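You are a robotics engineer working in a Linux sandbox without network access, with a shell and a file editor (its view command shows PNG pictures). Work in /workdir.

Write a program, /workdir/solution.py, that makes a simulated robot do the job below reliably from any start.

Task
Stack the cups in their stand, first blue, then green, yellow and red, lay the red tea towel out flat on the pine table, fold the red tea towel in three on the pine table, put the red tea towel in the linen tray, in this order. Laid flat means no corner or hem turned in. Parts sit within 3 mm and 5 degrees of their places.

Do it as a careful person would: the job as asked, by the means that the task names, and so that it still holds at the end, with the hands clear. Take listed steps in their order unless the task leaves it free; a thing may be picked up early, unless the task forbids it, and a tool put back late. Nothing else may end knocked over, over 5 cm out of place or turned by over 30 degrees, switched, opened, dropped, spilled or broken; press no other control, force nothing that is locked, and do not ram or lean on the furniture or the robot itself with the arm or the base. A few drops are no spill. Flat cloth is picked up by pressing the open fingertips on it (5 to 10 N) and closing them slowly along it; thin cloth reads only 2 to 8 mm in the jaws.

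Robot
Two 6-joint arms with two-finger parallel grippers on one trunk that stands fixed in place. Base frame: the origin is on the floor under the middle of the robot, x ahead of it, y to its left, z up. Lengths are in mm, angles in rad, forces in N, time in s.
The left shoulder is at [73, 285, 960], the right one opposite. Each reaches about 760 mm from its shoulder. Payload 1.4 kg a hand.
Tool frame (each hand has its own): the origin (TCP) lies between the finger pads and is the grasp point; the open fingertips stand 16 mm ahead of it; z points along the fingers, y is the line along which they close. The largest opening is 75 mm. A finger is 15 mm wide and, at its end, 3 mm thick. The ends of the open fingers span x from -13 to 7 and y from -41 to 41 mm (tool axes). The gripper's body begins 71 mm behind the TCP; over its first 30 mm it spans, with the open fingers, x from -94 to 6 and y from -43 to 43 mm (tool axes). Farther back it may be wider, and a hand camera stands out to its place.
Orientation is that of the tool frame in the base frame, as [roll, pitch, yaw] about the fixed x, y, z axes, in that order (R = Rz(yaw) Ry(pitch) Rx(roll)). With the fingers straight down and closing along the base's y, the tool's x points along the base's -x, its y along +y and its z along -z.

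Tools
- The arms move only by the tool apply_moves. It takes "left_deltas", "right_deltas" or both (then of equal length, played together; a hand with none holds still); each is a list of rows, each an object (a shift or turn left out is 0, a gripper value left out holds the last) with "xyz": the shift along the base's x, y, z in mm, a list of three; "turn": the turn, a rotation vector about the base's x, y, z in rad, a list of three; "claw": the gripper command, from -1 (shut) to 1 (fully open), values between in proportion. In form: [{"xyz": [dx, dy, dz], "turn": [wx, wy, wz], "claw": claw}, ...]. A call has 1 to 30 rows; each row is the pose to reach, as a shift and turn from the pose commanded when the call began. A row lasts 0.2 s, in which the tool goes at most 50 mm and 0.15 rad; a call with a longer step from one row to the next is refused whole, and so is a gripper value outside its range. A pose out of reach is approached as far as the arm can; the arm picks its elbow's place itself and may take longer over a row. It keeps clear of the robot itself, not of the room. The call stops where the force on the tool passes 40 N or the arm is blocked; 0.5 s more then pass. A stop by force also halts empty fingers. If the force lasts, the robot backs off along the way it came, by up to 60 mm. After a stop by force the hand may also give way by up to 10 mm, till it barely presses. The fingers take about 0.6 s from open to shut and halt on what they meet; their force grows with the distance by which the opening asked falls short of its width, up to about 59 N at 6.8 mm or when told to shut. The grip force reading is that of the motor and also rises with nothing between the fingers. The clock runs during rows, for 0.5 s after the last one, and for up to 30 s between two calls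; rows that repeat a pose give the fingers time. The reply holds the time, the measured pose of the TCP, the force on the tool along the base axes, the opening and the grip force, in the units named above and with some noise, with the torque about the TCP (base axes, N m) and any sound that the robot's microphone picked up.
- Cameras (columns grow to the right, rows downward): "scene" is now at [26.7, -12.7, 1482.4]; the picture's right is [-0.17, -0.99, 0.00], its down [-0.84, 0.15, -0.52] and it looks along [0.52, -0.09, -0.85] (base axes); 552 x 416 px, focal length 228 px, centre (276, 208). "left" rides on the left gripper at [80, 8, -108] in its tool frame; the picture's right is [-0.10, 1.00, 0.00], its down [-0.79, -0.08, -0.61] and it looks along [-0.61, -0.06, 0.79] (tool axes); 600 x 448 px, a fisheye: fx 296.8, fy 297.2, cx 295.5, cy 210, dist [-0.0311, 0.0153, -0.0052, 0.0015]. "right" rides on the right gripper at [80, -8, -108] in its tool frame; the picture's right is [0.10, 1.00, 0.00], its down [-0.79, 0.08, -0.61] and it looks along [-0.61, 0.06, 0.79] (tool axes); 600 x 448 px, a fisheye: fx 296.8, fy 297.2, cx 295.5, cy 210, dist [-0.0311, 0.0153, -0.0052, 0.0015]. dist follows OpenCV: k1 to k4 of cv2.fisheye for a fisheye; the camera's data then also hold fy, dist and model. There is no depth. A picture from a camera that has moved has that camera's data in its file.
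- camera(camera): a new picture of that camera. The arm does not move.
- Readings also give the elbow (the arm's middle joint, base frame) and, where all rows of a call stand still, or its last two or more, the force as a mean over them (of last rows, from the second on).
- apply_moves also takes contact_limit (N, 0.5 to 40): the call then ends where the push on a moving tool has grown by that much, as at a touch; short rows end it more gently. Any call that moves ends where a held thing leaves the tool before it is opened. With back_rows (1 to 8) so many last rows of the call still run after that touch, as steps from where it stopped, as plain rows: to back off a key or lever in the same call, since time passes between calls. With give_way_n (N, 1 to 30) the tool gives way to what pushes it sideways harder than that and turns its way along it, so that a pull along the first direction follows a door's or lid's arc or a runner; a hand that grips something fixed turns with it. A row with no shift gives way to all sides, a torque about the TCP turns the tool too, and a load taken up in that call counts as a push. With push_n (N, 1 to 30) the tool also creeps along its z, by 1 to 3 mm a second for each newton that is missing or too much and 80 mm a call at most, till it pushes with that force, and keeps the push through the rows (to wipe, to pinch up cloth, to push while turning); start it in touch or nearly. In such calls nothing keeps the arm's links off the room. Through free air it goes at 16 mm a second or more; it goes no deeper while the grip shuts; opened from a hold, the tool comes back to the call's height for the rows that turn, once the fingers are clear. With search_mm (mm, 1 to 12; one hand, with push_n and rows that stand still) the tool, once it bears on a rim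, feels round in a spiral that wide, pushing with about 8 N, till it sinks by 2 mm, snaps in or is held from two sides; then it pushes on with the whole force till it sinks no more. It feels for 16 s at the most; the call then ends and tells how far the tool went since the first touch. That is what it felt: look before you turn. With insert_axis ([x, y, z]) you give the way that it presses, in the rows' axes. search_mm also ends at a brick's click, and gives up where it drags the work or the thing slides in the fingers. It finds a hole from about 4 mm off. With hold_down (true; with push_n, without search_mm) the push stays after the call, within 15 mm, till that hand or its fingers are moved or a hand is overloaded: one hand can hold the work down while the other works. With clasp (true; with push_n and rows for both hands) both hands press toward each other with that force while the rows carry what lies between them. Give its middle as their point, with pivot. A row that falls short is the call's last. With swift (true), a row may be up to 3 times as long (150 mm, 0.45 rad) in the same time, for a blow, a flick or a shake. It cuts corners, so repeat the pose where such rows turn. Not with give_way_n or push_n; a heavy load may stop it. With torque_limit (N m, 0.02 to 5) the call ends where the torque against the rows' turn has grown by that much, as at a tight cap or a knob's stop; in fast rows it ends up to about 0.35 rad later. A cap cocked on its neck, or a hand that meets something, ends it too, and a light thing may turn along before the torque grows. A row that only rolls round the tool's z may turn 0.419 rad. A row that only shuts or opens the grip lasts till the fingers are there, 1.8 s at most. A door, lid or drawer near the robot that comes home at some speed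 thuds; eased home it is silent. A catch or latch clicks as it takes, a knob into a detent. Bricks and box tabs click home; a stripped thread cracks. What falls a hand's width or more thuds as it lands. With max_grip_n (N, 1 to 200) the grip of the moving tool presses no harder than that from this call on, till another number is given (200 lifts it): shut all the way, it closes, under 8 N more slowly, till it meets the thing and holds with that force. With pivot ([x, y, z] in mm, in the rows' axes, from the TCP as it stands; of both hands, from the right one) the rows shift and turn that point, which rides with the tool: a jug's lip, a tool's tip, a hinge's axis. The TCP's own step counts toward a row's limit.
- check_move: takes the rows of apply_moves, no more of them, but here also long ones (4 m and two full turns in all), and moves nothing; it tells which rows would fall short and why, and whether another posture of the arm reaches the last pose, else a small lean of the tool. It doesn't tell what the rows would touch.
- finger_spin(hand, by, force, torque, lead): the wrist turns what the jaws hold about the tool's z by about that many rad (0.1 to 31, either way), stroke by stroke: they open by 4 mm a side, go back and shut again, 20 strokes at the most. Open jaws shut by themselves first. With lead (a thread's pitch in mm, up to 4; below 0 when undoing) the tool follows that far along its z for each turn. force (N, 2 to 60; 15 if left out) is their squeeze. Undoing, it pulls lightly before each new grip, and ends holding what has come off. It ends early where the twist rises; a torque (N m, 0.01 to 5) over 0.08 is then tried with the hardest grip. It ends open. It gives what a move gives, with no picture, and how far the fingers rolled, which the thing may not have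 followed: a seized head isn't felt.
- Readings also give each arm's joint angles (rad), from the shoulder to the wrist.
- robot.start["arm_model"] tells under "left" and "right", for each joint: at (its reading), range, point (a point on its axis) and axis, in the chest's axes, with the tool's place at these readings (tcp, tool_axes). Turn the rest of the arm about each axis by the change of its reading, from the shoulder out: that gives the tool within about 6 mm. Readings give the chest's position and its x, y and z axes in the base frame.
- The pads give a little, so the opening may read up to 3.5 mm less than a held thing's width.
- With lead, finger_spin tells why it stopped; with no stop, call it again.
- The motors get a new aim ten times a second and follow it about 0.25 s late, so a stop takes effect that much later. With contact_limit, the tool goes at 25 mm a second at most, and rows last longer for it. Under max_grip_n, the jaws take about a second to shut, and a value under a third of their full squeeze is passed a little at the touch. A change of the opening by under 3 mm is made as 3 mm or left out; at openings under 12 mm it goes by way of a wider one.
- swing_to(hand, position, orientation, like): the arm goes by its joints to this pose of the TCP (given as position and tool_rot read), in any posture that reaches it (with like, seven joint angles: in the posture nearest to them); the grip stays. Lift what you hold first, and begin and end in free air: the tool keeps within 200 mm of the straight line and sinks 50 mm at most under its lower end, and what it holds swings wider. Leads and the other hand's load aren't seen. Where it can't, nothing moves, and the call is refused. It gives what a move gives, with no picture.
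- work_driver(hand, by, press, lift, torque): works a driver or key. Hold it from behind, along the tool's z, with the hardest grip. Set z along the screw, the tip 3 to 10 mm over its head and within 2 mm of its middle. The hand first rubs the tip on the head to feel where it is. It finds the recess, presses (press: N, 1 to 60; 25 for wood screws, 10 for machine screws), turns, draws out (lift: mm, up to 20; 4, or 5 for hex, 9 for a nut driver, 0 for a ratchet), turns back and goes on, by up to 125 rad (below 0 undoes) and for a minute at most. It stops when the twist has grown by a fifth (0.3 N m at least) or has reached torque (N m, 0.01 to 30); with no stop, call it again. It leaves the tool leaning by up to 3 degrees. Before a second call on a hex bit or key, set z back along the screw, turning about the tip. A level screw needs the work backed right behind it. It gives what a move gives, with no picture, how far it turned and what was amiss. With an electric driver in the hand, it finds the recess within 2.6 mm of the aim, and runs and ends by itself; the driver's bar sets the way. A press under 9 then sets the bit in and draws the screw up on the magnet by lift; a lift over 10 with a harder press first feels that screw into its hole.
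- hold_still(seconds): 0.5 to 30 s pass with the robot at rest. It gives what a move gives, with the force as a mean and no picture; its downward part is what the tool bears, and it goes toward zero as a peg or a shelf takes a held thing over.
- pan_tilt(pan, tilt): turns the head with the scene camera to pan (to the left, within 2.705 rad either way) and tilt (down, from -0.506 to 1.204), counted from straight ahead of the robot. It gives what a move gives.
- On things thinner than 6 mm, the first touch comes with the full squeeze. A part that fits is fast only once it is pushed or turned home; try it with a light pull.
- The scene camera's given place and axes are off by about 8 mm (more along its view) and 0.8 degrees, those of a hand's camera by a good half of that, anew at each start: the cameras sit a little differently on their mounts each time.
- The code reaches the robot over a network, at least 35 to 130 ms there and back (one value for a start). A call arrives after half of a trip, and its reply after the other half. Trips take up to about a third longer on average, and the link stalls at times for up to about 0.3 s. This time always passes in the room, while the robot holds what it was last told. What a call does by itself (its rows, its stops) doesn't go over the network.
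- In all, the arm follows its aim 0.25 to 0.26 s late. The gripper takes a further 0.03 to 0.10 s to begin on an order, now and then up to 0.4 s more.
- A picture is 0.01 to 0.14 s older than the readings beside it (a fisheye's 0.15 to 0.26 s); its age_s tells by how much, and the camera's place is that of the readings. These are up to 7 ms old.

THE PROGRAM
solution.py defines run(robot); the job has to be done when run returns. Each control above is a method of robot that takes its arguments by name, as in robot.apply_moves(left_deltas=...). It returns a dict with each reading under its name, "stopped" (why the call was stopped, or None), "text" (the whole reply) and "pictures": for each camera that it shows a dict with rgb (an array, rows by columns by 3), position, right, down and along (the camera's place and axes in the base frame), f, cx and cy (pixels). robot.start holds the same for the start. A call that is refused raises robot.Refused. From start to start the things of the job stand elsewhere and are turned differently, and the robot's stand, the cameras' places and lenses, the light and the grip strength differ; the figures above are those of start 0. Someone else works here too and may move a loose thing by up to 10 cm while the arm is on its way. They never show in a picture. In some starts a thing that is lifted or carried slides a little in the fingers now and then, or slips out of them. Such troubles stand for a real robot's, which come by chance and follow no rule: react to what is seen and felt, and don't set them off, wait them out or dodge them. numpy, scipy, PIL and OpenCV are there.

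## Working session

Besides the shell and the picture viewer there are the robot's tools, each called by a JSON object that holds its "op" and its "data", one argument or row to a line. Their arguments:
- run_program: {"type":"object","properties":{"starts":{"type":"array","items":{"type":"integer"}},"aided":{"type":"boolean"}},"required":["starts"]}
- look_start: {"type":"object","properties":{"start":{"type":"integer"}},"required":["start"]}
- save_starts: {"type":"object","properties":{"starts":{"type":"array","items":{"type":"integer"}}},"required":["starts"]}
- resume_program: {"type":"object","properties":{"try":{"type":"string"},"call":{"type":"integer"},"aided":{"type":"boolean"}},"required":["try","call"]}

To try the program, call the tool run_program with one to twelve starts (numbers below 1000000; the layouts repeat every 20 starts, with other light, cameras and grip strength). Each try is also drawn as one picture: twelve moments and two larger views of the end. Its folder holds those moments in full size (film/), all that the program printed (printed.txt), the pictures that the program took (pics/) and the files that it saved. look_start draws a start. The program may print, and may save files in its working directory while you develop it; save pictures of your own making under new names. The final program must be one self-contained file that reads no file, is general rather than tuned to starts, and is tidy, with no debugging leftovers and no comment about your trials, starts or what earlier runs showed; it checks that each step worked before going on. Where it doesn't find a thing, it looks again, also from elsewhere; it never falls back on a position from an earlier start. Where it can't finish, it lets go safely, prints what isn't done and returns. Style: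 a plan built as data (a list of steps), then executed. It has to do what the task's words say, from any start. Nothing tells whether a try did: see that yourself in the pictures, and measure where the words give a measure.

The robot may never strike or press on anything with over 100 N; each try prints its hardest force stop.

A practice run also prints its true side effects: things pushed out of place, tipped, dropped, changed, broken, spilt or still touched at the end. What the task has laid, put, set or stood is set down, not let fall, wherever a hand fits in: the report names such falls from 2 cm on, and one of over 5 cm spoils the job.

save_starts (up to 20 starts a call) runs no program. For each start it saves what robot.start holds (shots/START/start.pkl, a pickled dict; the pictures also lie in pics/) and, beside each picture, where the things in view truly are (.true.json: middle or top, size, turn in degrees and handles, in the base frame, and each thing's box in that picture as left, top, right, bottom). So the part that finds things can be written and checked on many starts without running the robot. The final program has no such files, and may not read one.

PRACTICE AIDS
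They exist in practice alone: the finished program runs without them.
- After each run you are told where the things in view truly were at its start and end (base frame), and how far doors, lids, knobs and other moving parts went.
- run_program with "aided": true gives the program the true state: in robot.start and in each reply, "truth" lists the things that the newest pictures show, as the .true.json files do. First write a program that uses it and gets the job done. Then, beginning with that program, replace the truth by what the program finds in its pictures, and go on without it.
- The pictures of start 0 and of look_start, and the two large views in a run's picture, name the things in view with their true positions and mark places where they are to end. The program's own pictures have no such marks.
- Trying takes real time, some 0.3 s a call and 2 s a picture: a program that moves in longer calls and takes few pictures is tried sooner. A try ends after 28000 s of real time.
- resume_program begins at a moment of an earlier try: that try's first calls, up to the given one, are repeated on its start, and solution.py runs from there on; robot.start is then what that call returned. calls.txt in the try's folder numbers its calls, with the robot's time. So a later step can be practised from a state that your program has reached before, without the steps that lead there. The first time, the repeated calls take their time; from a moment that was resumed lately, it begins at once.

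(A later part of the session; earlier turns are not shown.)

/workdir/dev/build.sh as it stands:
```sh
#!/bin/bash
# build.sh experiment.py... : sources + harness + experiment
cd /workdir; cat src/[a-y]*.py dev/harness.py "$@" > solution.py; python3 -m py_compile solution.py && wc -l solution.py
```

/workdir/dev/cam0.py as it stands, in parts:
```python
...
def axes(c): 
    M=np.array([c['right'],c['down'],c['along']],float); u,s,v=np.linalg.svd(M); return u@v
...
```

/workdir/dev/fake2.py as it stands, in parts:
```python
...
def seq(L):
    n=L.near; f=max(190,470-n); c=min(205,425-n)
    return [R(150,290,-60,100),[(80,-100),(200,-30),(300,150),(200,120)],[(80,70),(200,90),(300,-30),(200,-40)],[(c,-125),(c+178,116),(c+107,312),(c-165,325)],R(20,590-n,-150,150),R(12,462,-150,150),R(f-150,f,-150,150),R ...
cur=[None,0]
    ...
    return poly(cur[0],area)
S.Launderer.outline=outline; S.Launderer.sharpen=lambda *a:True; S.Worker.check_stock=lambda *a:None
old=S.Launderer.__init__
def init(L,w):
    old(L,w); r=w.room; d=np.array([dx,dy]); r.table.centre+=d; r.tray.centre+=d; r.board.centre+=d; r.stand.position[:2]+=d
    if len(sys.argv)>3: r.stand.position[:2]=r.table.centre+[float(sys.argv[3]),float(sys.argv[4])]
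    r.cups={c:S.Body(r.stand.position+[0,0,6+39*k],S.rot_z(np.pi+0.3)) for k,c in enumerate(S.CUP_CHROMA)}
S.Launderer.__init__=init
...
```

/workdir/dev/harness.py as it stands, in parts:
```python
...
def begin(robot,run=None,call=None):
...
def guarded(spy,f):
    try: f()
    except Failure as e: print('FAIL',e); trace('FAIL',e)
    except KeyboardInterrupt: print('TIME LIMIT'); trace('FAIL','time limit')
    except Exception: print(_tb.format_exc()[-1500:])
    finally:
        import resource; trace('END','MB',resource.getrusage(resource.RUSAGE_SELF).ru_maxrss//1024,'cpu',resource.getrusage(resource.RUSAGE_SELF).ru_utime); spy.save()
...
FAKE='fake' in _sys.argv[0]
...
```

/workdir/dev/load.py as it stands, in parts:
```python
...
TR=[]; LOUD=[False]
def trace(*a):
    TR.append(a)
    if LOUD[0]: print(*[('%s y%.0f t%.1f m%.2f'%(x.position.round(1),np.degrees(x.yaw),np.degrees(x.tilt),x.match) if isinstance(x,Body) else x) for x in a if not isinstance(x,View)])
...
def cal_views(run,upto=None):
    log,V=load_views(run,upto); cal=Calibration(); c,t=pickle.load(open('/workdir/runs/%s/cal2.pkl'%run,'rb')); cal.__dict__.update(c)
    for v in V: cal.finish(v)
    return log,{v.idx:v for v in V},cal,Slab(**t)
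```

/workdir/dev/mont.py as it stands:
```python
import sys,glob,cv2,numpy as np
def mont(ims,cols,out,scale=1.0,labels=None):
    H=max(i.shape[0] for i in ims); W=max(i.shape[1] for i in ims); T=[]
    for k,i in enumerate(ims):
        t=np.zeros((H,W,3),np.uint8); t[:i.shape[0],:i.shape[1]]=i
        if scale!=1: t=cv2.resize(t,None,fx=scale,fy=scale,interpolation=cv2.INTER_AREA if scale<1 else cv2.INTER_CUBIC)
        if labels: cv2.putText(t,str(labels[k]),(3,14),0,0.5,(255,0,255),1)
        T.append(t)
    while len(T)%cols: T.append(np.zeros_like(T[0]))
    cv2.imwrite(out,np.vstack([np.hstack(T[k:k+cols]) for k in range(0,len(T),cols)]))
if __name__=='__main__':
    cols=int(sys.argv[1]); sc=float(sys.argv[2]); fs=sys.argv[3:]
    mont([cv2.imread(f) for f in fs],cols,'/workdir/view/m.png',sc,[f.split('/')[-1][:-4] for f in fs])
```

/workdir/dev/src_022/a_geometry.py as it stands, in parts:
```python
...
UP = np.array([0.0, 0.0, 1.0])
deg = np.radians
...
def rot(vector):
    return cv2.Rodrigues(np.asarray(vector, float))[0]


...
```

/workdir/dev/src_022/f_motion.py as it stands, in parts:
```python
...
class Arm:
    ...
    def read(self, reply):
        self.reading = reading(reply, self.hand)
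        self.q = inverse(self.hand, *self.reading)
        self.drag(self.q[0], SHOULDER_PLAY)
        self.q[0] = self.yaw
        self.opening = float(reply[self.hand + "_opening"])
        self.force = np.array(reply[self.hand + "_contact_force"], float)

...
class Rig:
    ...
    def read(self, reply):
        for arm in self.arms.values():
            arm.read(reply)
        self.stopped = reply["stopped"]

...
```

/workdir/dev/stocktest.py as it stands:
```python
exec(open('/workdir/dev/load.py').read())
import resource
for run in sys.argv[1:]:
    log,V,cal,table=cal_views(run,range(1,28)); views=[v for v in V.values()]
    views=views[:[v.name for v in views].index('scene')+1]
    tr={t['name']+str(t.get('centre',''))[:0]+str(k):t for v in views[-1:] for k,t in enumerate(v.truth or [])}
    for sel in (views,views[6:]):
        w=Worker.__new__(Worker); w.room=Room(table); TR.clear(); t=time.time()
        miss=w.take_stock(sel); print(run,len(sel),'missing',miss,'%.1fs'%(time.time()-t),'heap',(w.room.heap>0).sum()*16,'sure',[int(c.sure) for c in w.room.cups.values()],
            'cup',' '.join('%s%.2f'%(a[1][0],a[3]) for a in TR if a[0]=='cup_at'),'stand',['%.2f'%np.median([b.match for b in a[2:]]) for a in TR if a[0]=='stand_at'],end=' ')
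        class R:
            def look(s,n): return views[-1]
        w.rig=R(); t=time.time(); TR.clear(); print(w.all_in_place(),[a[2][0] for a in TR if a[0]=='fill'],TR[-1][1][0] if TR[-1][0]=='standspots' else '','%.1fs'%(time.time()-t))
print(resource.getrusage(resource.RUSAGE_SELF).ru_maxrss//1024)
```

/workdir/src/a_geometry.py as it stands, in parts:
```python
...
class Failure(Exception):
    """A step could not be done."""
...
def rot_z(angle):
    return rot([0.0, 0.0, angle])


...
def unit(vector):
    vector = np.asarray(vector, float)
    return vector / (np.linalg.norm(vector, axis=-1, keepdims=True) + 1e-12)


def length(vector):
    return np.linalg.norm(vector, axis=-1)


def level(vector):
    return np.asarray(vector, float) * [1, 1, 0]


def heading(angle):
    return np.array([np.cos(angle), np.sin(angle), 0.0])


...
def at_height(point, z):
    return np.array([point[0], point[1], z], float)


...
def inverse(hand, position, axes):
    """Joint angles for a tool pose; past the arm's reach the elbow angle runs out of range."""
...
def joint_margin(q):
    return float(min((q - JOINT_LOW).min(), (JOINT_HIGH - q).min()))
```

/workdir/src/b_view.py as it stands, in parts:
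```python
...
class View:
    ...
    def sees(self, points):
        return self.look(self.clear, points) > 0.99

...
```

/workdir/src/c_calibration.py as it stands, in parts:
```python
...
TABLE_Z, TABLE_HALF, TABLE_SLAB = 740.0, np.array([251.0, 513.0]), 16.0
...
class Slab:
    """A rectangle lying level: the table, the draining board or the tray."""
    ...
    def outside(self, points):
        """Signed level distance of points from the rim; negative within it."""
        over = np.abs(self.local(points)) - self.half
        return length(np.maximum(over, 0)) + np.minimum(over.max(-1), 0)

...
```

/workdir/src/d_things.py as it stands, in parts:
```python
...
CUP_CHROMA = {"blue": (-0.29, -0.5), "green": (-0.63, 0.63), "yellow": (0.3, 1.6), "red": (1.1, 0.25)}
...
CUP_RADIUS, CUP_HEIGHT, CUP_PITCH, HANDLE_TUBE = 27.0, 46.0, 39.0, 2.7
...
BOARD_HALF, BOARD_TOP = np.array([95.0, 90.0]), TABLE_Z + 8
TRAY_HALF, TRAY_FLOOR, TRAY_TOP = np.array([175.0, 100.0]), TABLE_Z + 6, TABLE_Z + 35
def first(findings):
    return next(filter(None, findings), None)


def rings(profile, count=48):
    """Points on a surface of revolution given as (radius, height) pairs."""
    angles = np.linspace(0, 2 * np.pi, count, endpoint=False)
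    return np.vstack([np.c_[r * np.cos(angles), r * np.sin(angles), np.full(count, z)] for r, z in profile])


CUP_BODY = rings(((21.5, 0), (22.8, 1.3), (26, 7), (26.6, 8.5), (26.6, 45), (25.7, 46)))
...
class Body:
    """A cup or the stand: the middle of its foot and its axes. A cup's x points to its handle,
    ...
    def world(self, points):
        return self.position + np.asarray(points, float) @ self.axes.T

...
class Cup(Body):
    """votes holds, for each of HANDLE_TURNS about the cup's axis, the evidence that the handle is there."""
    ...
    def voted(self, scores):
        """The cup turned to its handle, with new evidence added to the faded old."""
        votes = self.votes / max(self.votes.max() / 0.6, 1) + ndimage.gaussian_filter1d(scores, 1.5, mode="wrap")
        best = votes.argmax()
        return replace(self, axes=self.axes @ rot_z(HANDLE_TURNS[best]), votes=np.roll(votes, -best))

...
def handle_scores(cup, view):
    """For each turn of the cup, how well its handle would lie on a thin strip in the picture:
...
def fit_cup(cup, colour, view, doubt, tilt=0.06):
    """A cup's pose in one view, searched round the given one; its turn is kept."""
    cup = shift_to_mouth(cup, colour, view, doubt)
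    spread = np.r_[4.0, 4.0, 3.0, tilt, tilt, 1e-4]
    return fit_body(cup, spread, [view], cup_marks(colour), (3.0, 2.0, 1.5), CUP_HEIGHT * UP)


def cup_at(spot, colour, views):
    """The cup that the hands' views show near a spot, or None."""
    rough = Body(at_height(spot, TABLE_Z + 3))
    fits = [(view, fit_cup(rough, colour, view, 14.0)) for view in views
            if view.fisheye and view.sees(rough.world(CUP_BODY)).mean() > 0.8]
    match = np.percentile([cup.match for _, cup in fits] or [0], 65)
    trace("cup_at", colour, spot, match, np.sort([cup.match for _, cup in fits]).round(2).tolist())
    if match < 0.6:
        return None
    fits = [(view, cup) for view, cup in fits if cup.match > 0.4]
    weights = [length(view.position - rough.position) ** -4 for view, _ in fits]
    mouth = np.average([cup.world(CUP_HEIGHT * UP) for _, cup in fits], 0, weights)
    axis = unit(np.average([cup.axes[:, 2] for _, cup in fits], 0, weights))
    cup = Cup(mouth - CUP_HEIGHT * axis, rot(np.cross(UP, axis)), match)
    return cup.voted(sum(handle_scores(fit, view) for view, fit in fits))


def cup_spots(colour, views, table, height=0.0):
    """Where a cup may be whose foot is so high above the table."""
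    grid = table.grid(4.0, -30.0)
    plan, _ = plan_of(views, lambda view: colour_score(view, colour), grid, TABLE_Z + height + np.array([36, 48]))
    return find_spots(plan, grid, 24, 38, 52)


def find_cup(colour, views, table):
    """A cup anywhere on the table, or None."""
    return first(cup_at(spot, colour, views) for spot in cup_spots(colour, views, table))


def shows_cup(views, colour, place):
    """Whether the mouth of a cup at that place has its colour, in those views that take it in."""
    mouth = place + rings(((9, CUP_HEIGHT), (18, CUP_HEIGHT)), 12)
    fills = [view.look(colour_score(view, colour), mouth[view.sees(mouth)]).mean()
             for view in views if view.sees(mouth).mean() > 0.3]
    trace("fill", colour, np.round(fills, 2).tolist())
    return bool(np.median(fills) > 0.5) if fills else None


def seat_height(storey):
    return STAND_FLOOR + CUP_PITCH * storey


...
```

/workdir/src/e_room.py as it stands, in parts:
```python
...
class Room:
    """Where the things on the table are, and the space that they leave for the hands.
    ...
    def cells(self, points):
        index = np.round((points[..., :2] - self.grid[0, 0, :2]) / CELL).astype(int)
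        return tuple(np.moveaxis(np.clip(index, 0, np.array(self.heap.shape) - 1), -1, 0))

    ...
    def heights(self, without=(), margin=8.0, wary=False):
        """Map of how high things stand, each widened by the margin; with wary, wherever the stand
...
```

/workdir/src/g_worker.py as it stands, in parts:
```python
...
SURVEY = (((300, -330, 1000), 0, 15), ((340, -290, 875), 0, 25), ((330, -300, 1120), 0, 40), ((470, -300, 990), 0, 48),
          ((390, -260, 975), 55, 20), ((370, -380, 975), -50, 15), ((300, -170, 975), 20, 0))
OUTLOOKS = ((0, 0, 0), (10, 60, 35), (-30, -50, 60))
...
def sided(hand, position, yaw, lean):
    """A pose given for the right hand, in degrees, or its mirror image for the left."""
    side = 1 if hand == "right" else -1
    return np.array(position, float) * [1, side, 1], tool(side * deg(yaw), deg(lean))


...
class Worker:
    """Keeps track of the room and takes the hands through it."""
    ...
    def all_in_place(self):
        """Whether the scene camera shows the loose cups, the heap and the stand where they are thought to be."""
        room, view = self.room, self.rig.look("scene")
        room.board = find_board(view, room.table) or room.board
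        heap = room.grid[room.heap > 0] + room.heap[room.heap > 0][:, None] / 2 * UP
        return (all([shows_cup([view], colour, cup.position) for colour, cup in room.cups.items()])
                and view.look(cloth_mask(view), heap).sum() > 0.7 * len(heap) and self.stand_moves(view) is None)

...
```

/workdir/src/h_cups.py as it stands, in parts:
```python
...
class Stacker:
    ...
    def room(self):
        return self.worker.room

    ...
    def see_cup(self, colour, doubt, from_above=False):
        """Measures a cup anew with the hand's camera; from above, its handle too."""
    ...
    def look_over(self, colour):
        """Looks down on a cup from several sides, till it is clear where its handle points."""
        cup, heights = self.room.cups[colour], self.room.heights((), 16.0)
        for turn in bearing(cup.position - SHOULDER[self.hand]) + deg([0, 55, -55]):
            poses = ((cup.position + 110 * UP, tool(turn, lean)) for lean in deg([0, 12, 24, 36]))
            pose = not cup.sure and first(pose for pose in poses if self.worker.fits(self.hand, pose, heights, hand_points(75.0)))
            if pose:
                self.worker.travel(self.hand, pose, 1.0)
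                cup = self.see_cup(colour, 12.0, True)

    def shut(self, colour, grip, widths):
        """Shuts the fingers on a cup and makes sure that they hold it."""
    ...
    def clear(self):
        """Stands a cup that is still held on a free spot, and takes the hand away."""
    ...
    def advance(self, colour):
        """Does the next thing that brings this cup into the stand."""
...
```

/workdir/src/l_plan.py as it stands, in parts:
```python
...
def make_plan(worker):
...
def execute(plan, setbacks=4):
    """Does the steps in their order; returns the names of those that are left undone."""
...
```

View /workdir/view/m.png

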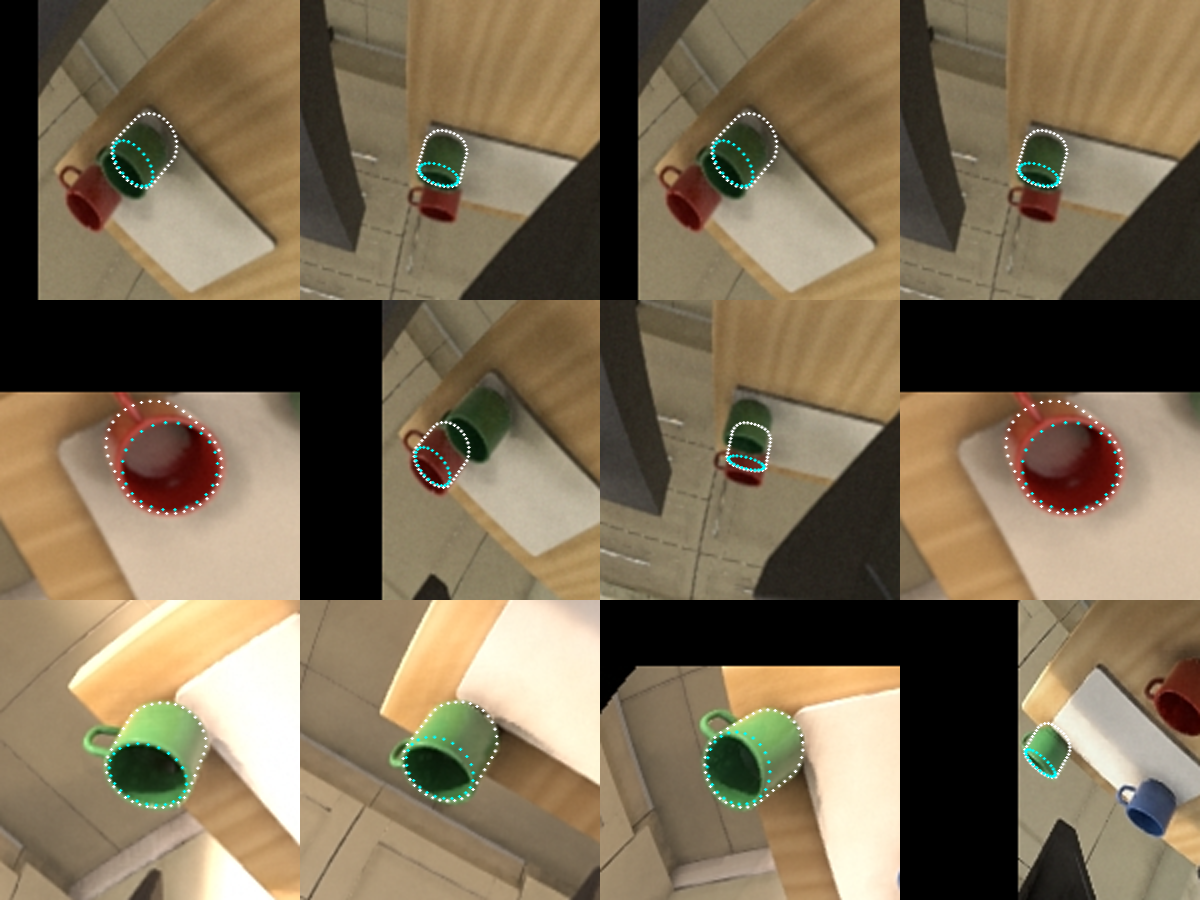

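```bash
cd /workdir; python3 - <<'E'
def sub(path, old, new, count=1):
    s=open(path).read(); assert old in s,(path,old[:60]); open(path,'w').write(s.replace(old,new) if count==0 else s.replace(old,new,count))
def block(path,start,end,new):
    s=open(path).read(); i=s.index(start); j=s.index(end,i) if end else len(s); open(path,'w').write(s[:i]+new+s[j:])
D,G,H='src/d_things.py','src/g_worker.py','src/h_cups.py'
block(D,'def cup_at(','def cup_spots(','''def cup_at(spot, colour, views):
    """The cup that the hands' views show near a spot, the nearest views counting most; or None."""
    rough = Body(at_height(spot, TABLE_Z + 3))
    views = [view for view in views if view.fisheye and view.sees(rough.world(CUP_BODY)).mean() > 0.8]
    fits = [fit_cup(rough, colour, view, 14.0) for view in views]
    weights = np.array([(300 / length(view.position - rough.position)) ** 4 for view in views])
    matches = np.array([fit.match for fit in fits])
    match = weights @ matches / (weights.sum() + 0.05)
    trace("cup_at", colour, spot, match, np.sort(matches).round(2).tolist())
    if match < 0.6:
        return None
    weights *= matches > 0.5
    mouth = np.average([fit.world(CUP_HEIGHT * UP) for fit in fits], 0, weights)
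    axis = unit(np.average([fit.axes[:, 2] for fit in fits], 0, weights))
    cup = Cup(mouth - CUP_HEIGHT * axis, rot(np.cross(UP, axis)), match)
    return cup.voted(sum(handle_scores(fit, view) for view, fit in zip(views, fits) if fit.match > 0.5))


''')
block(D,'def find_cup(','def shows_cup(','''def find_cup(colour, views, table):
    """A cup anywhere on the table, if need be only as a spot of its colour; or None."""
    spots = cup_spots(colour, views, table)
    return first(cup_at(spot, colour, views) for spot in spots) or first(Cup(spot + 3 * UP) for spot in spots)


''')
sub(D,'rings(((9, CUP_HEIGHT), (18, CUP_HEIGHT)), 12)','rings(((14, CUP_HEIGHT), (21, CUP_HEIGHT)), 12)')
sub(D,'np.median(fills) > 0.5','np.median(fills) > 0.42')
sub(D,'np.round(fills, 2).tolist()','[round(float(f), 2) for f in fills]')
sub(G,'((370, -380, 975), -50, 15), ((300, -170, 975), 20, 0))','((370, -380, 975), -50, 15), ((300, -170, 975), 20, 0), ((255, -290, 975), 0, 0))')
sub(H,'cup = self.see_cup(colour, 12.0, True)\n\n    def shut','cup = self.see_cup(colour, 18.0, True)\n\n    def shut')
E
cat > /tmp/t.py <<'E'
exec(open('/workdir/dev/load.py').read())
for o in OUTLOOKS:
    print([round(joint_margin(inverse('right',*sided('right',np.add(p,o),y,l))),2) for p,y,l in SURVEY])
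print(inverse('right',*sided('right',*SURVEY[-1])))
# hover views of the pile
for run in ['012_start%d'%k for k in (0,1,3,4,6,7,8,10)]:
    L=[l for l in open('runs/%s/printed.txt'%run) if ' both ' in l or ' stack ' in l]
    idx=[int(l.split()[0]) for l in L if ' both ' in l]
    log,V,cal,table=cal_views(run,idx); out=[]
    for l in L:
        p=l.split()
        if p[1]=='stack': k=list(CUP_CHROMA).index(p[2]); continue
        if k==0: continue
        import re
        pos=np.array(re.findall(r'\[([^\]]*)\]',l)[2].split(),float); v=V[int(p[0])]; TR.clear()
        away=unit(level(pos-v.position))
        for d in (0,-22,22): shows_cup([v],list(CUP_CHROMA)[k-1],at_height(pos+d*away,740+seat_height(k-1)))
        out.append('%d:'%k+'/'.join('%.0f'%(100*a[2][0]) if a[2] else '-' for a in TR))
    print(run,*out)
E
python3 /tmp/t.py;  python3 dev/stocktest.py 022_start{1,29,35,54} 012_start{6,7,10} 2>&1 | cut -c1-180
```

```text
[0.37, 0.68, 0.39, 1.05, 0.45, 0.43, 0.23, 0.23]
[0.24, 0.85, 0.25, 1.05, 0.34, 0.26, 0.04, 0.1]
[0.11, 0.79, 0.09, 0.95, 0.17, 0.22, 0.0, -0.02]
[ 0.04 -0.12  1.96  1.3   0.    0.04]
012_start0 1:89/100/45 1:90/-/46 1:100/-/42 2:91/64/51 2:91/61/55 2:91/59/62 3:1/42/0 3:46/50/50 3:74/64/57
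012_start1 1:100/82/42 2:100/71/47 3:85/71/47
012_start3 1:80/100/33 2:97/71/42 2:93/69/45 2:97/70/44 3:82/59/42 3:89/65/45 3:83/56/55
012_start4 1:100/-/45 1:-/-/- 1:-/-/- 2:75/53/83 3:88/74/50 3:87/80/49 3:91/81/50
012_start6 1:93/-/46 2:3/42/0 2:1/38/0 2:0/38/0
012_start7 1:98/99/44 2:100/68/47 3:88/78/46 3:87/79/48
012_start8 1:97/98/42 1:91/87/40 1:94/-/41 2:93/76/40 3:0/0/0 3:0/0/0
012_start10 1:100/100/47 1:97/93/43 1:96/-/44 2:97/73/46 2:94/71/48 2:93/70/48 3:86/76/48 3:87/76/46
022_start1 17 missing [] 5.2s heap 23824 sure [1, 1, 1, 0] cup b0.92 g0.94 y0.92 r0.95 stand ['0.96'] True [0.83, 0.79, 0.6, 0.76] [-4.58 -2.91  1.25] 0.3s
022_start1 11 missing [] 3.1s heap 23040 sure [1, 1, 1, 0] cup b0.85 g0.90 y0.88 r0.89 stand ['0.96'] True [0.84, 0.83, 0.61, 0.84] [-4.42 -3.65  0.88] 0.3s
022_start29 17 missing [] 4.4s heap 26576 sure [1, 1, 1, 1] cup b0.92 g0.90 y0.71 r0.93 stand ['0.94'] False [0.87, 0.73, 0.21, 0.94]  0.3s
022_start29 11 missing [] 3.1s heap 26144 sure [1, 1, 1, 1] cup b0.90 g0.91 y0.73 r0.93 stand ['0.94'] False [0.86, 0.73, 0.22, 0.94]  0.3s
022_start35 17 missing [] 4.2s heap 30816 sure [1, 1, 1, 1] cup b0.96 g0.76 y0.97 r0.95 stand ['0.92'] True [0.82, 0.91, 0.92, 0.84] [-7.5   4.78  3.06] 0.3s
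022_start35 11 missing [] 3.0s heap 29776 sure [1, 1, 1, 1] cup b0.91 g0.78 y0.94 r0.91 stand ['0.94'] True [0.87, 0.91, 0.95, 0.83] [-7.5   4.78  3.06] 0.3s
022_start54 17 missing [] 4.4s heap 27936 sure [1, 1, 0, 1] cup b0.94 g0.90 y0.94 r0.95 stand ['0.96'] True [0.91, 0.64, 0.87, 0.87] [-5.69 -2.16  1.33] 0.3s
022_start54 11 missing [] 2.9s heap 27760 sure [1, 1, 0, 1] cup b0.93 g0.87 y0.88 r0.93 stand ['0.97'] True [0.94, 0.64, 0.88, 0.92] [-4.64 -2.02  1.52] 0.3s
012_start6 17 missing [] 4.3s heap 28208 sure [0, 1, 1, 1] cup b0.70 g0.93 y0.92 r0.97 stand ['0.94'] True [0.87, 0.85, 0.88, 0.95] [-6.49  2.94  1.81] 0.4s
012_start6 11 missing [] 3.1s heap 29872 sure [0, 1, 1, 1] cup b0.71 g0.91 y0.90 r0.95 stand ['0.96'] True [0.87, 0.86, 0.88, 0.96] [-6.49  2.94  1.81] 0.3s
012_start7 17 missing [] 4.7s heap 23232 sure [0, 1, 1, 1] cup b0.74 g0.91 y0.79 r0.95 stand ['0.96'] True [0.76, 0.79, 0.77, 0.9] [-6.54  2.97  1.96] 0.3s
012_start7 11 missing [] 3.2s heap 21584 sure [0, 1, 1, 1] cup b0.77 g0.91 y0.89 r0.94 stand ['0.96'] True [0.77, 0.67, 0.77, 0.9] [-5.45  2.74  1.87] 0.4s
012_start10 17 missing [] 4.3s heap 24208 sure [0, 0, 1, 0] cup b0.96 g0.26 y0.94 r0.81 stand ['0.96'] True [0.92, 0.83, 0.93, 0.95] [-4.99 -0.1   1.68] 0.3s
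012_start10 11 missing [] 2.7s heap 23760 sure [0, 0, 1, 0] cup b0.93 g0.26 y0.92 r0.81 stand ['0.96'] True [0.93, 0.83, 0.92, 0.95] [-4.26  0.24  1.67] 0.3s
429
```

```bash
cd /workdir; python3 - <<'E'
def sub(path, old, new, count=1):
    s=open(path).read(); assert old in s,(path,old[:60]); open(path,'w').write(s.replace(old,new) if count==0 else s.replace(old,new,count))
D,G,H='src/d_things.py','src/g_worker.py','src/h_cups.py'
sub(D,'def shows_cup(views, colour, place):','def shows_cup(views, colour, place, least=0.6):')
sub(D,'np.median(fills) > 0.42','np.median(fills) > least')
sub(G,'shows_cup([view], colour, cup.position) for','shows_cup([view], colour, cup.position, 0.42) for')
E
ls shots/3 shots/3/pics; python3 -c "
import json,glob
for f in glob.glob('shots/3/pics/*scene*true.json'): print(open(f).read()[:2500])"
```

```text
shots/3:
pics
start.pkl

shots/3/pics:
000_left.json
000_left.png
000_left.true.json
000_right.json
000_right.png
000_right.true.json
000_scene.json
000_scene.png
000_scene.true.json
{"time_s": 0.0, "things": [{"name": "wire cup stand", "centre": [585.0, -213.0, 815.0], "size": [80.0, 80.0, 151.0], "yaw": 6.0, "tilt": 0, "foot_top_z": [740.0, 891.0], "box": [323, 156, 353, 199]}, {"name": "stacking cup", "centre": [626.0, -438.0, 763.0], "size": [74.0, 54.0, 46.0], "yaw": 98.0, "tilt": 0, "foot_top_z": [740.0, 786.0]}, {"name": "stacking cup", "centre": [317.0, -261.0, 771.0], "size": [74.0, 54.0, 46.0], "yaw": 91.0, "tilt": 0, "foot_top_z": [748.0, 794.0], "box": [350, 243, 376, 264]}, {"name": "stacking cup", "centre": [393.0, -275.0, 771.0], "size": [74.0, 54.0, 46.0], "yaw": 79.0, "tilt": 0, "foot_top_z": [748.0, 794.0], "box": [351, 222, 375, 242]}, {"name": "stacking cup", "centre": [342.0, -465.0, 766.0], "size": [74.0, 54.0, 46.0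], "yaw": -150.0, "tilt": 13, "foot_top_z": [734.0, 798.0], "box": [411, 239, 435, 258]}, {"name": "red tea towel", "centre": [465.0, 46.0, 759.0], "corners": [[422.0, -50.0, 750.0], [521.0, -45.0, 754.0], [537.0, 130.0, 747.0], [396.0, 110.0, 754.0]], "top_z": 815.0, "own_corners": [[496.0, 134.0, 742.0], [419.0, 9.0, 741.0], [422.0, -50.0, 750.0], [565.0, 83.0, 741.0]], "lies_open": 0.21, "box": [244, 199, 293, 233]}, {"name": "linen tray", "top": [480.0, 395.0, 746.0], "size": [188.0, 338.0], "yaw": -90.0}, {"name": "draining board", "centre": [385.0, -348.0, 744.0], "size": [190.0, 180.0, 8.0], "yaw": -93.0, "tilt": 0, "foot_top_z": [740.0, 748.0], "box": [350, 213, 417, 266]}]}
```

```bash
cd /workdir; cat > dev/plantest.py <<'E'
exec(open('/workdir/dev/load.py').read())
def things(n):
    T=[]
    for f in glob.glob('shots/%d/pics/*true.json'%n):
        for t in json.load(open(f))['things']:
            t.pop('box',None)
            if t not in T: T.append(t)
    return T
def make(n,rng,move):
    T=things(n); g=lambda k:[t for t in T if k in t['name']]
    if len(g('stacking'))<4 or not g('stand') or not g('tray') or not g('board'): return None
    class R: start=pickle.load(open('shots/%d/start.pkl'%n,'rb'))
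    w=Worker(R); tr=g('tray')[0]['top']; r=w.room=Room(Slab(np.array(tr[:2])+[35,-365],0.,TABLE_HALF,740.))
    r.tray=Slab(np.array(tr[:2]),0.,TRAY_HALF,TRAY_TOP); b=g('board')[0]; r.board=Slab(np.array(b['centre'][:2]),deg(b['yaw']),BOARD_HALF,748.)
    s=g('stand')[0]; r.stand=Body(at_height(s['centre'],740),rot_z(deg(s['yaw'])))
    sure=np.zeros(180); sure[0]=1
    for c,t in zip(rng.permutation(list(CUP_CHROMA)),g('stacking')):
        R_=rot_z(deg(t['yaw']))@rot([deg(t['tilt']),0,0]); r.cups[str(c)]=Cup(np.array(t['centre'])-23*R_[:,2],R_,1,sure)
    tw=np.array(g('towel')[0]['corners']); m=np.zeros(r.heap.shape,np.uint8); cv2.fillConvexPoly(m,np.array(r.cells(tw)).T[:,::-1].astype(np.int32),1)
    r.heap=np.minimum(ndimage.distance_transform_edt(cv2.dilate(m,np.ones((5,5))))*8+10,76)*(cv2.dilate(m,np.ones((5,5)))>0)
    for _ in range(100*bool(move)):
        name=rng.choice(list(CUP_CHROMA)) if move=='cup' else 'stand'; o=r.cups[name] if move=='cup' else r.stand
        p=o.position+rng.uniform(40,100)*heading(rng.uniform(0,7))
        h=r.heights({name},48.)
        if r.table.outside(p)<-45 and h[r.cells(p)]<=740: o.position=at_height(p,740); o.axes=rot_z(o.yaw+rng.uniform(-.6,.6)); break
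    return w
class Dry(Stacker):
    def move_cup(s,colour,grip,place): s.room.cups[colour]=place; s.log.append('m'+colour[0])
    def take_handle(s,colour): s.c=colour
    def insert(s,gap): s.room.stacked[s.c]=gap; del s.room.cups[s.c]; s.log.append(s.c[0].upper())
move=sys.argv[1].strip('-'); rng=np.random.default_rng(int(sys.argv[2]))
for n in range(20):
    w=next(filter(None,(make(n+k,rng,move) for k in (0,20,40))),None)
    if not w: print(n,'incomplete'); continue
    def shift():
        s.log.append('TOWEL'); w.room.heap[:]=0
    s=Dry(w,shift); s.log=[]; w.park=lambda *a:None; t=time.time()
    try:
        for c in CUP_CHROMA:
            for _ in range(8):
                s.advance(c)
                if c in w.room.stacked: break
            else: raise Failure('loop')
    except Failure as e: s.log.append('FAIL %s stand %s y%.0f'%(e,w.room.stand.position[:2].round(),np.degrees(w.room.stand.yaw)%90))
    print(n,*s.log,'%.0fs'%(time.time()-t),end=' | ' )
print()
E
(python3 dev/plantest.py - 0; python3 dev/plantest.py cup 1; python3 dev/plantest.py cup 4) > /tmp/a.txt 2>&1 & python3 dev/plantest.py stand 2;  python3 dev/plantest.py stand 3; python3 dev/plantest.py stand 5; wait; cat /tmp/a.txt
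```

```text
0 FAIL the stand is out of reach stand [ 685. -557.] y18 0s | 1 mb B mg G my Y mr R 5s | 2 mb B mg G my Y mr R 6s | 3 mr mb B mg G my Y R 6s | 4 mr mb B mg G my Y R 5s | 5 my mb B mg G Y mr R 5s | 6 my mb B mg G Y mr R 5s | 7 mb B mg G my Y mr R 5s | 8 mg mb B G Y mr R 5s | 9 mb B G my Y mr R 4s | 10 mb B G my Y mr R 5s | 11 mb B mg G my Y mr R 5s | 12 mb B mg G my Y mr R 5s | 13 TOWEL mb B mg G my Y R 5s | 14 mb B mg G my Y R 5s | 15 my mb B mg G Y R 5s | 16 mr mb B mg G my Y R 6s | 17 mg mb B G my Y mr R 6s | 18 mr mb B mg G my Y R 6s | 19 mb B mg G my Y mr R 5s | 
0 B mg G my Y mr R 6s | 1 mb B mg G my Y mr R 5s | 2 mg mb B G my Y mr R 6s | 3 mg mb B G my Y mr R 5s | 4 mg mb B G Y mr R 5s | 5 mb B mg G my Y mr R 5s | 6 mb B mg G Y mr R 5s | 7 mb B mg G my Y mr R 6s | 8 mb B mg G my Y R 5s | 9 mb B G my Y mr R 4s | 10 mb B mg G my Y R 5s | 11 FAIL the stand is out of reach stand [690. -25.] y55 0s | 12 mr B mg G my Y R 5s | 13 my mb B mg G Y mr R 5s | 14 mr mb B mg G my Y R 5s | 15 mb B mg G my Y mr R 5s | 16 mb B mg G my Y R 5s | 17 mg mb B G my Y mr R 6s | 18 TOWEL mb B mg G my Y mr R 6s | 19 mb B mg G my Y mr R 5s | 
0 mg B G my Y mr R 5s | 1 mb B mg G my Y mr R 6s | 2 mb B mg G my Y mr R 6s | 3 mb B mg G my Y mr R 5s | 4 mb B mg G my Y R 5s | 5 mg my mb B mg G Y mr R 7s | 6 mg mb B G my Y mr R 5s | 7 mg mb B G my Y mr R 5s | 8 mb B mg G Y mr R 5s | 9 TOWEL TOWEL TOWEL TOWEL TOWEL TOWEL TOWEL TOWEL FAIL loop stand [ 448. -174.] y41 7s | 10 mg mb B G my Y mr R 5s | 11 mb B mg G my Y mr R 5s | 12 mb B mg G Y mr R 4s | 13 TOWEL mb B G my Y mr R 5s | 14 mb B G my Y mr R 5s | 15 mr mb B mg G my Y R 6s | 16 B mg G my Y mr R 5s | 17 mg mb B G my Y mr R 5s | 18 mr mb B mg G my Y R 5s | 19 TOWEL mb B mg G my Y mr R 6s | 
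0 mg mb B G my Y R 6s | 1 mb B mg G my Y mr R 5s | 2 my mb B mg G Y mr R 5s | 3 mr my mb B mg G Y R 5s | 4 mg my mb B G Y mr R 5s | 5 my mb B mg G Y mr R 6s | 6 mg mb B G my Y mr R 5s | 7 mb B mg G my Y mr R 5s | 8 mb B mg G Y R 4s | 9 mg mr B G my Y R 5s | 10 mb B mg G my Y R 5s | 11 mb B mg G my Y mr R 5s | 12 mr mb B G my Y R 5s | 13 my mb B mg G Y mr R 6s | 14 mb B mg G my Y R 5s | 15 mb B mg G my Y mr R 6s | 16 B mg G my Y mr R 5s | 17 mb B mg G my Y R 5s | 18 mr mb B mg G my Y R 6s | 19 mg mb B G my Y mr R 6s | 
0 mb B mg G my Y R 6s | 1 mb B mg G my Y mr R 5s | 2 mr mb B mg G my Y R 6s | 3 mg mb B G my Y mr R 6s | 4 mr mb B G my Y R 5s | 5 mr my mb B mg G Y R 7s | 6 mb B mg G my Y mr R 5s | 7 mb B mg G my Y mr R 5s | 8 mb B mg G my Y R 5s | 9 mg mb B G Y mr R 5s | 10 my mb B mg G Y mr R 6s | 11 mb B TOWEL TOWEL TOWEL TOWEL TOWEL TOWEL TOWEL TOWEL FAIL loop stand [ 675. -100.] y77 7s | 12 mb B mg G my Y mr R 6s | 13 mg mb B G my Y mr R 6s | 14 mb B mg G my Y R 4s | 15 mb B mg G my Y mr R 6s | 16 mb B G my Y mr R 5s | 17 mb B mg G Y mr R 5s | 18 mg mb B G my Y mr R 5s | 19 mb B mg G my Y mr R 5s | 
0 mg mb B G Y mr R 6s | 1 mb B G my Y mr R 4s | 2 mb B mg G my Y mr R 5s | 3 mg my mb B G Y mr R 5s | 4 mr B mg G my Y R 4s | 5 mg mr mb B G my Y R 6s | 6 mg mb B G my Y mr R 5s | 7 mb B mg G my Y mr R 5s | 8 mg mb B G my Y mr R 5s | 9 mg mb B G Y mr R 4s | 10 mg mb B G my Y mr R 5s | 11 mb B mg G my Y mr R 5s | 12 my mb B mg G Y mr R 6s | 13 mr mb B mg G my Y R 6s | 14 mb B mg G my Y R 5s | 15 mb B mg G my Y mr R 6s | 16 B mg G my Y mr R 5s | 17 mb B mg G my Y R 5s | 18 mr mb B mg G my Y R 5s | 19 my mb B mg G Y mr R 5s | 
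```

```bash
cd /workdir; cat > dev/e12.py <<'E'
def run(robot):
    spy,w=begin(robot,'013_start12',27) if FAKE else begin(robot)
    def f():
        plan=make_plan(w); print(execute(plan[5:] if FAKE else plan[:1]+plan[5:]))
    guarded(spy,f)
E
cat > dev/e14.py <<'E'
def run(robot):
    spy,w=begin(robot); spy.limit=1150
    def f():
        plan=make_plan(w); undone=execute(plan); print('undone',undone)
        if len(undone)>3 and w.room and w.room.stand and w.room.tray: print('undone',execute(plan[5:]))
    guarded(spy,f)
E
sed -i 's/S.Worker.check_stock=/S.Worker.follow_stock=/; s/R(20,590-n,-150,150),R(12,462,-150,150),R(f-150,f,-150,150),R(100,400,200,350)\]/R(20,590-n,-150,150),R(12,462,-150,150),R(12,462,-150,150),R(f-150,f,-150,150),R(f-150,f,-150,150),R(62,362,290-L.middle+L.room.table.centre[1],440-L.middle+L.room.table.centre[1])]/; s/S.Body(r.stand/S.Cup(r.stand/; s/in (.away .,/in ("TROUBLE","DONE","Error",/' dev/fake2.py; dev/build.sh dev/e12.py && python3 dev/fake2.py 0 0 2>&1 | tail -32
```

```text
2542 solution.py
[]
cpu 12.918943881988525
37 14s PINCH left 50.0 3.0 False roll -12 lean 4 elbow 1.05 2.0
52 45s PINCH right 46.0 9.0 False roll -4 lean 1 elbow 1.81 2.0
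64 69s PINCH left 46.0 9.0 False roll -30 lean 1 elbow 1.79 2.0
86 109s PINCH left 46.0 9.0 True roll 7 lean 21 elbow 1.06 2.0
86 109s PINCH right 46.0 9.0 True roll 61 lean 1 elbow 1.29 2.0
107 151s PINCH left 46.0 9.0 True roll -26 lean 24 elbow 1.04 2.0
107 151s PINCH right 46.0 9.0 True roll 20 lean 27 elbow 1.06 2.0
123 184s DONE lay the towel out flat
134 201s PINCH left 46.0 9.0 False roll -111 lean 3 elbow 2.03 2.0
134 201s PINCH right 46.0 9.0 False roll -56 lean 3 elbow 1.78 2.0
143 219s DONE fold the towel in three
153 232s PINCH left 75.0 14.0 False roll -32 lean 1 elbow 1.48 2.0
167 261s DONE put the towel in the tray
 167 261s END MB 143 
```

```bash
cd /workdir; dev/build.sh dev/e14.py; (nohup sh -c 'for i in $(seq 1 400); do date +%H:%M; free -m | sed -n 2p; sleep 20; done' > /tmp/mem.txt 2>&1 &)
```

```text
2543 solution.py
```

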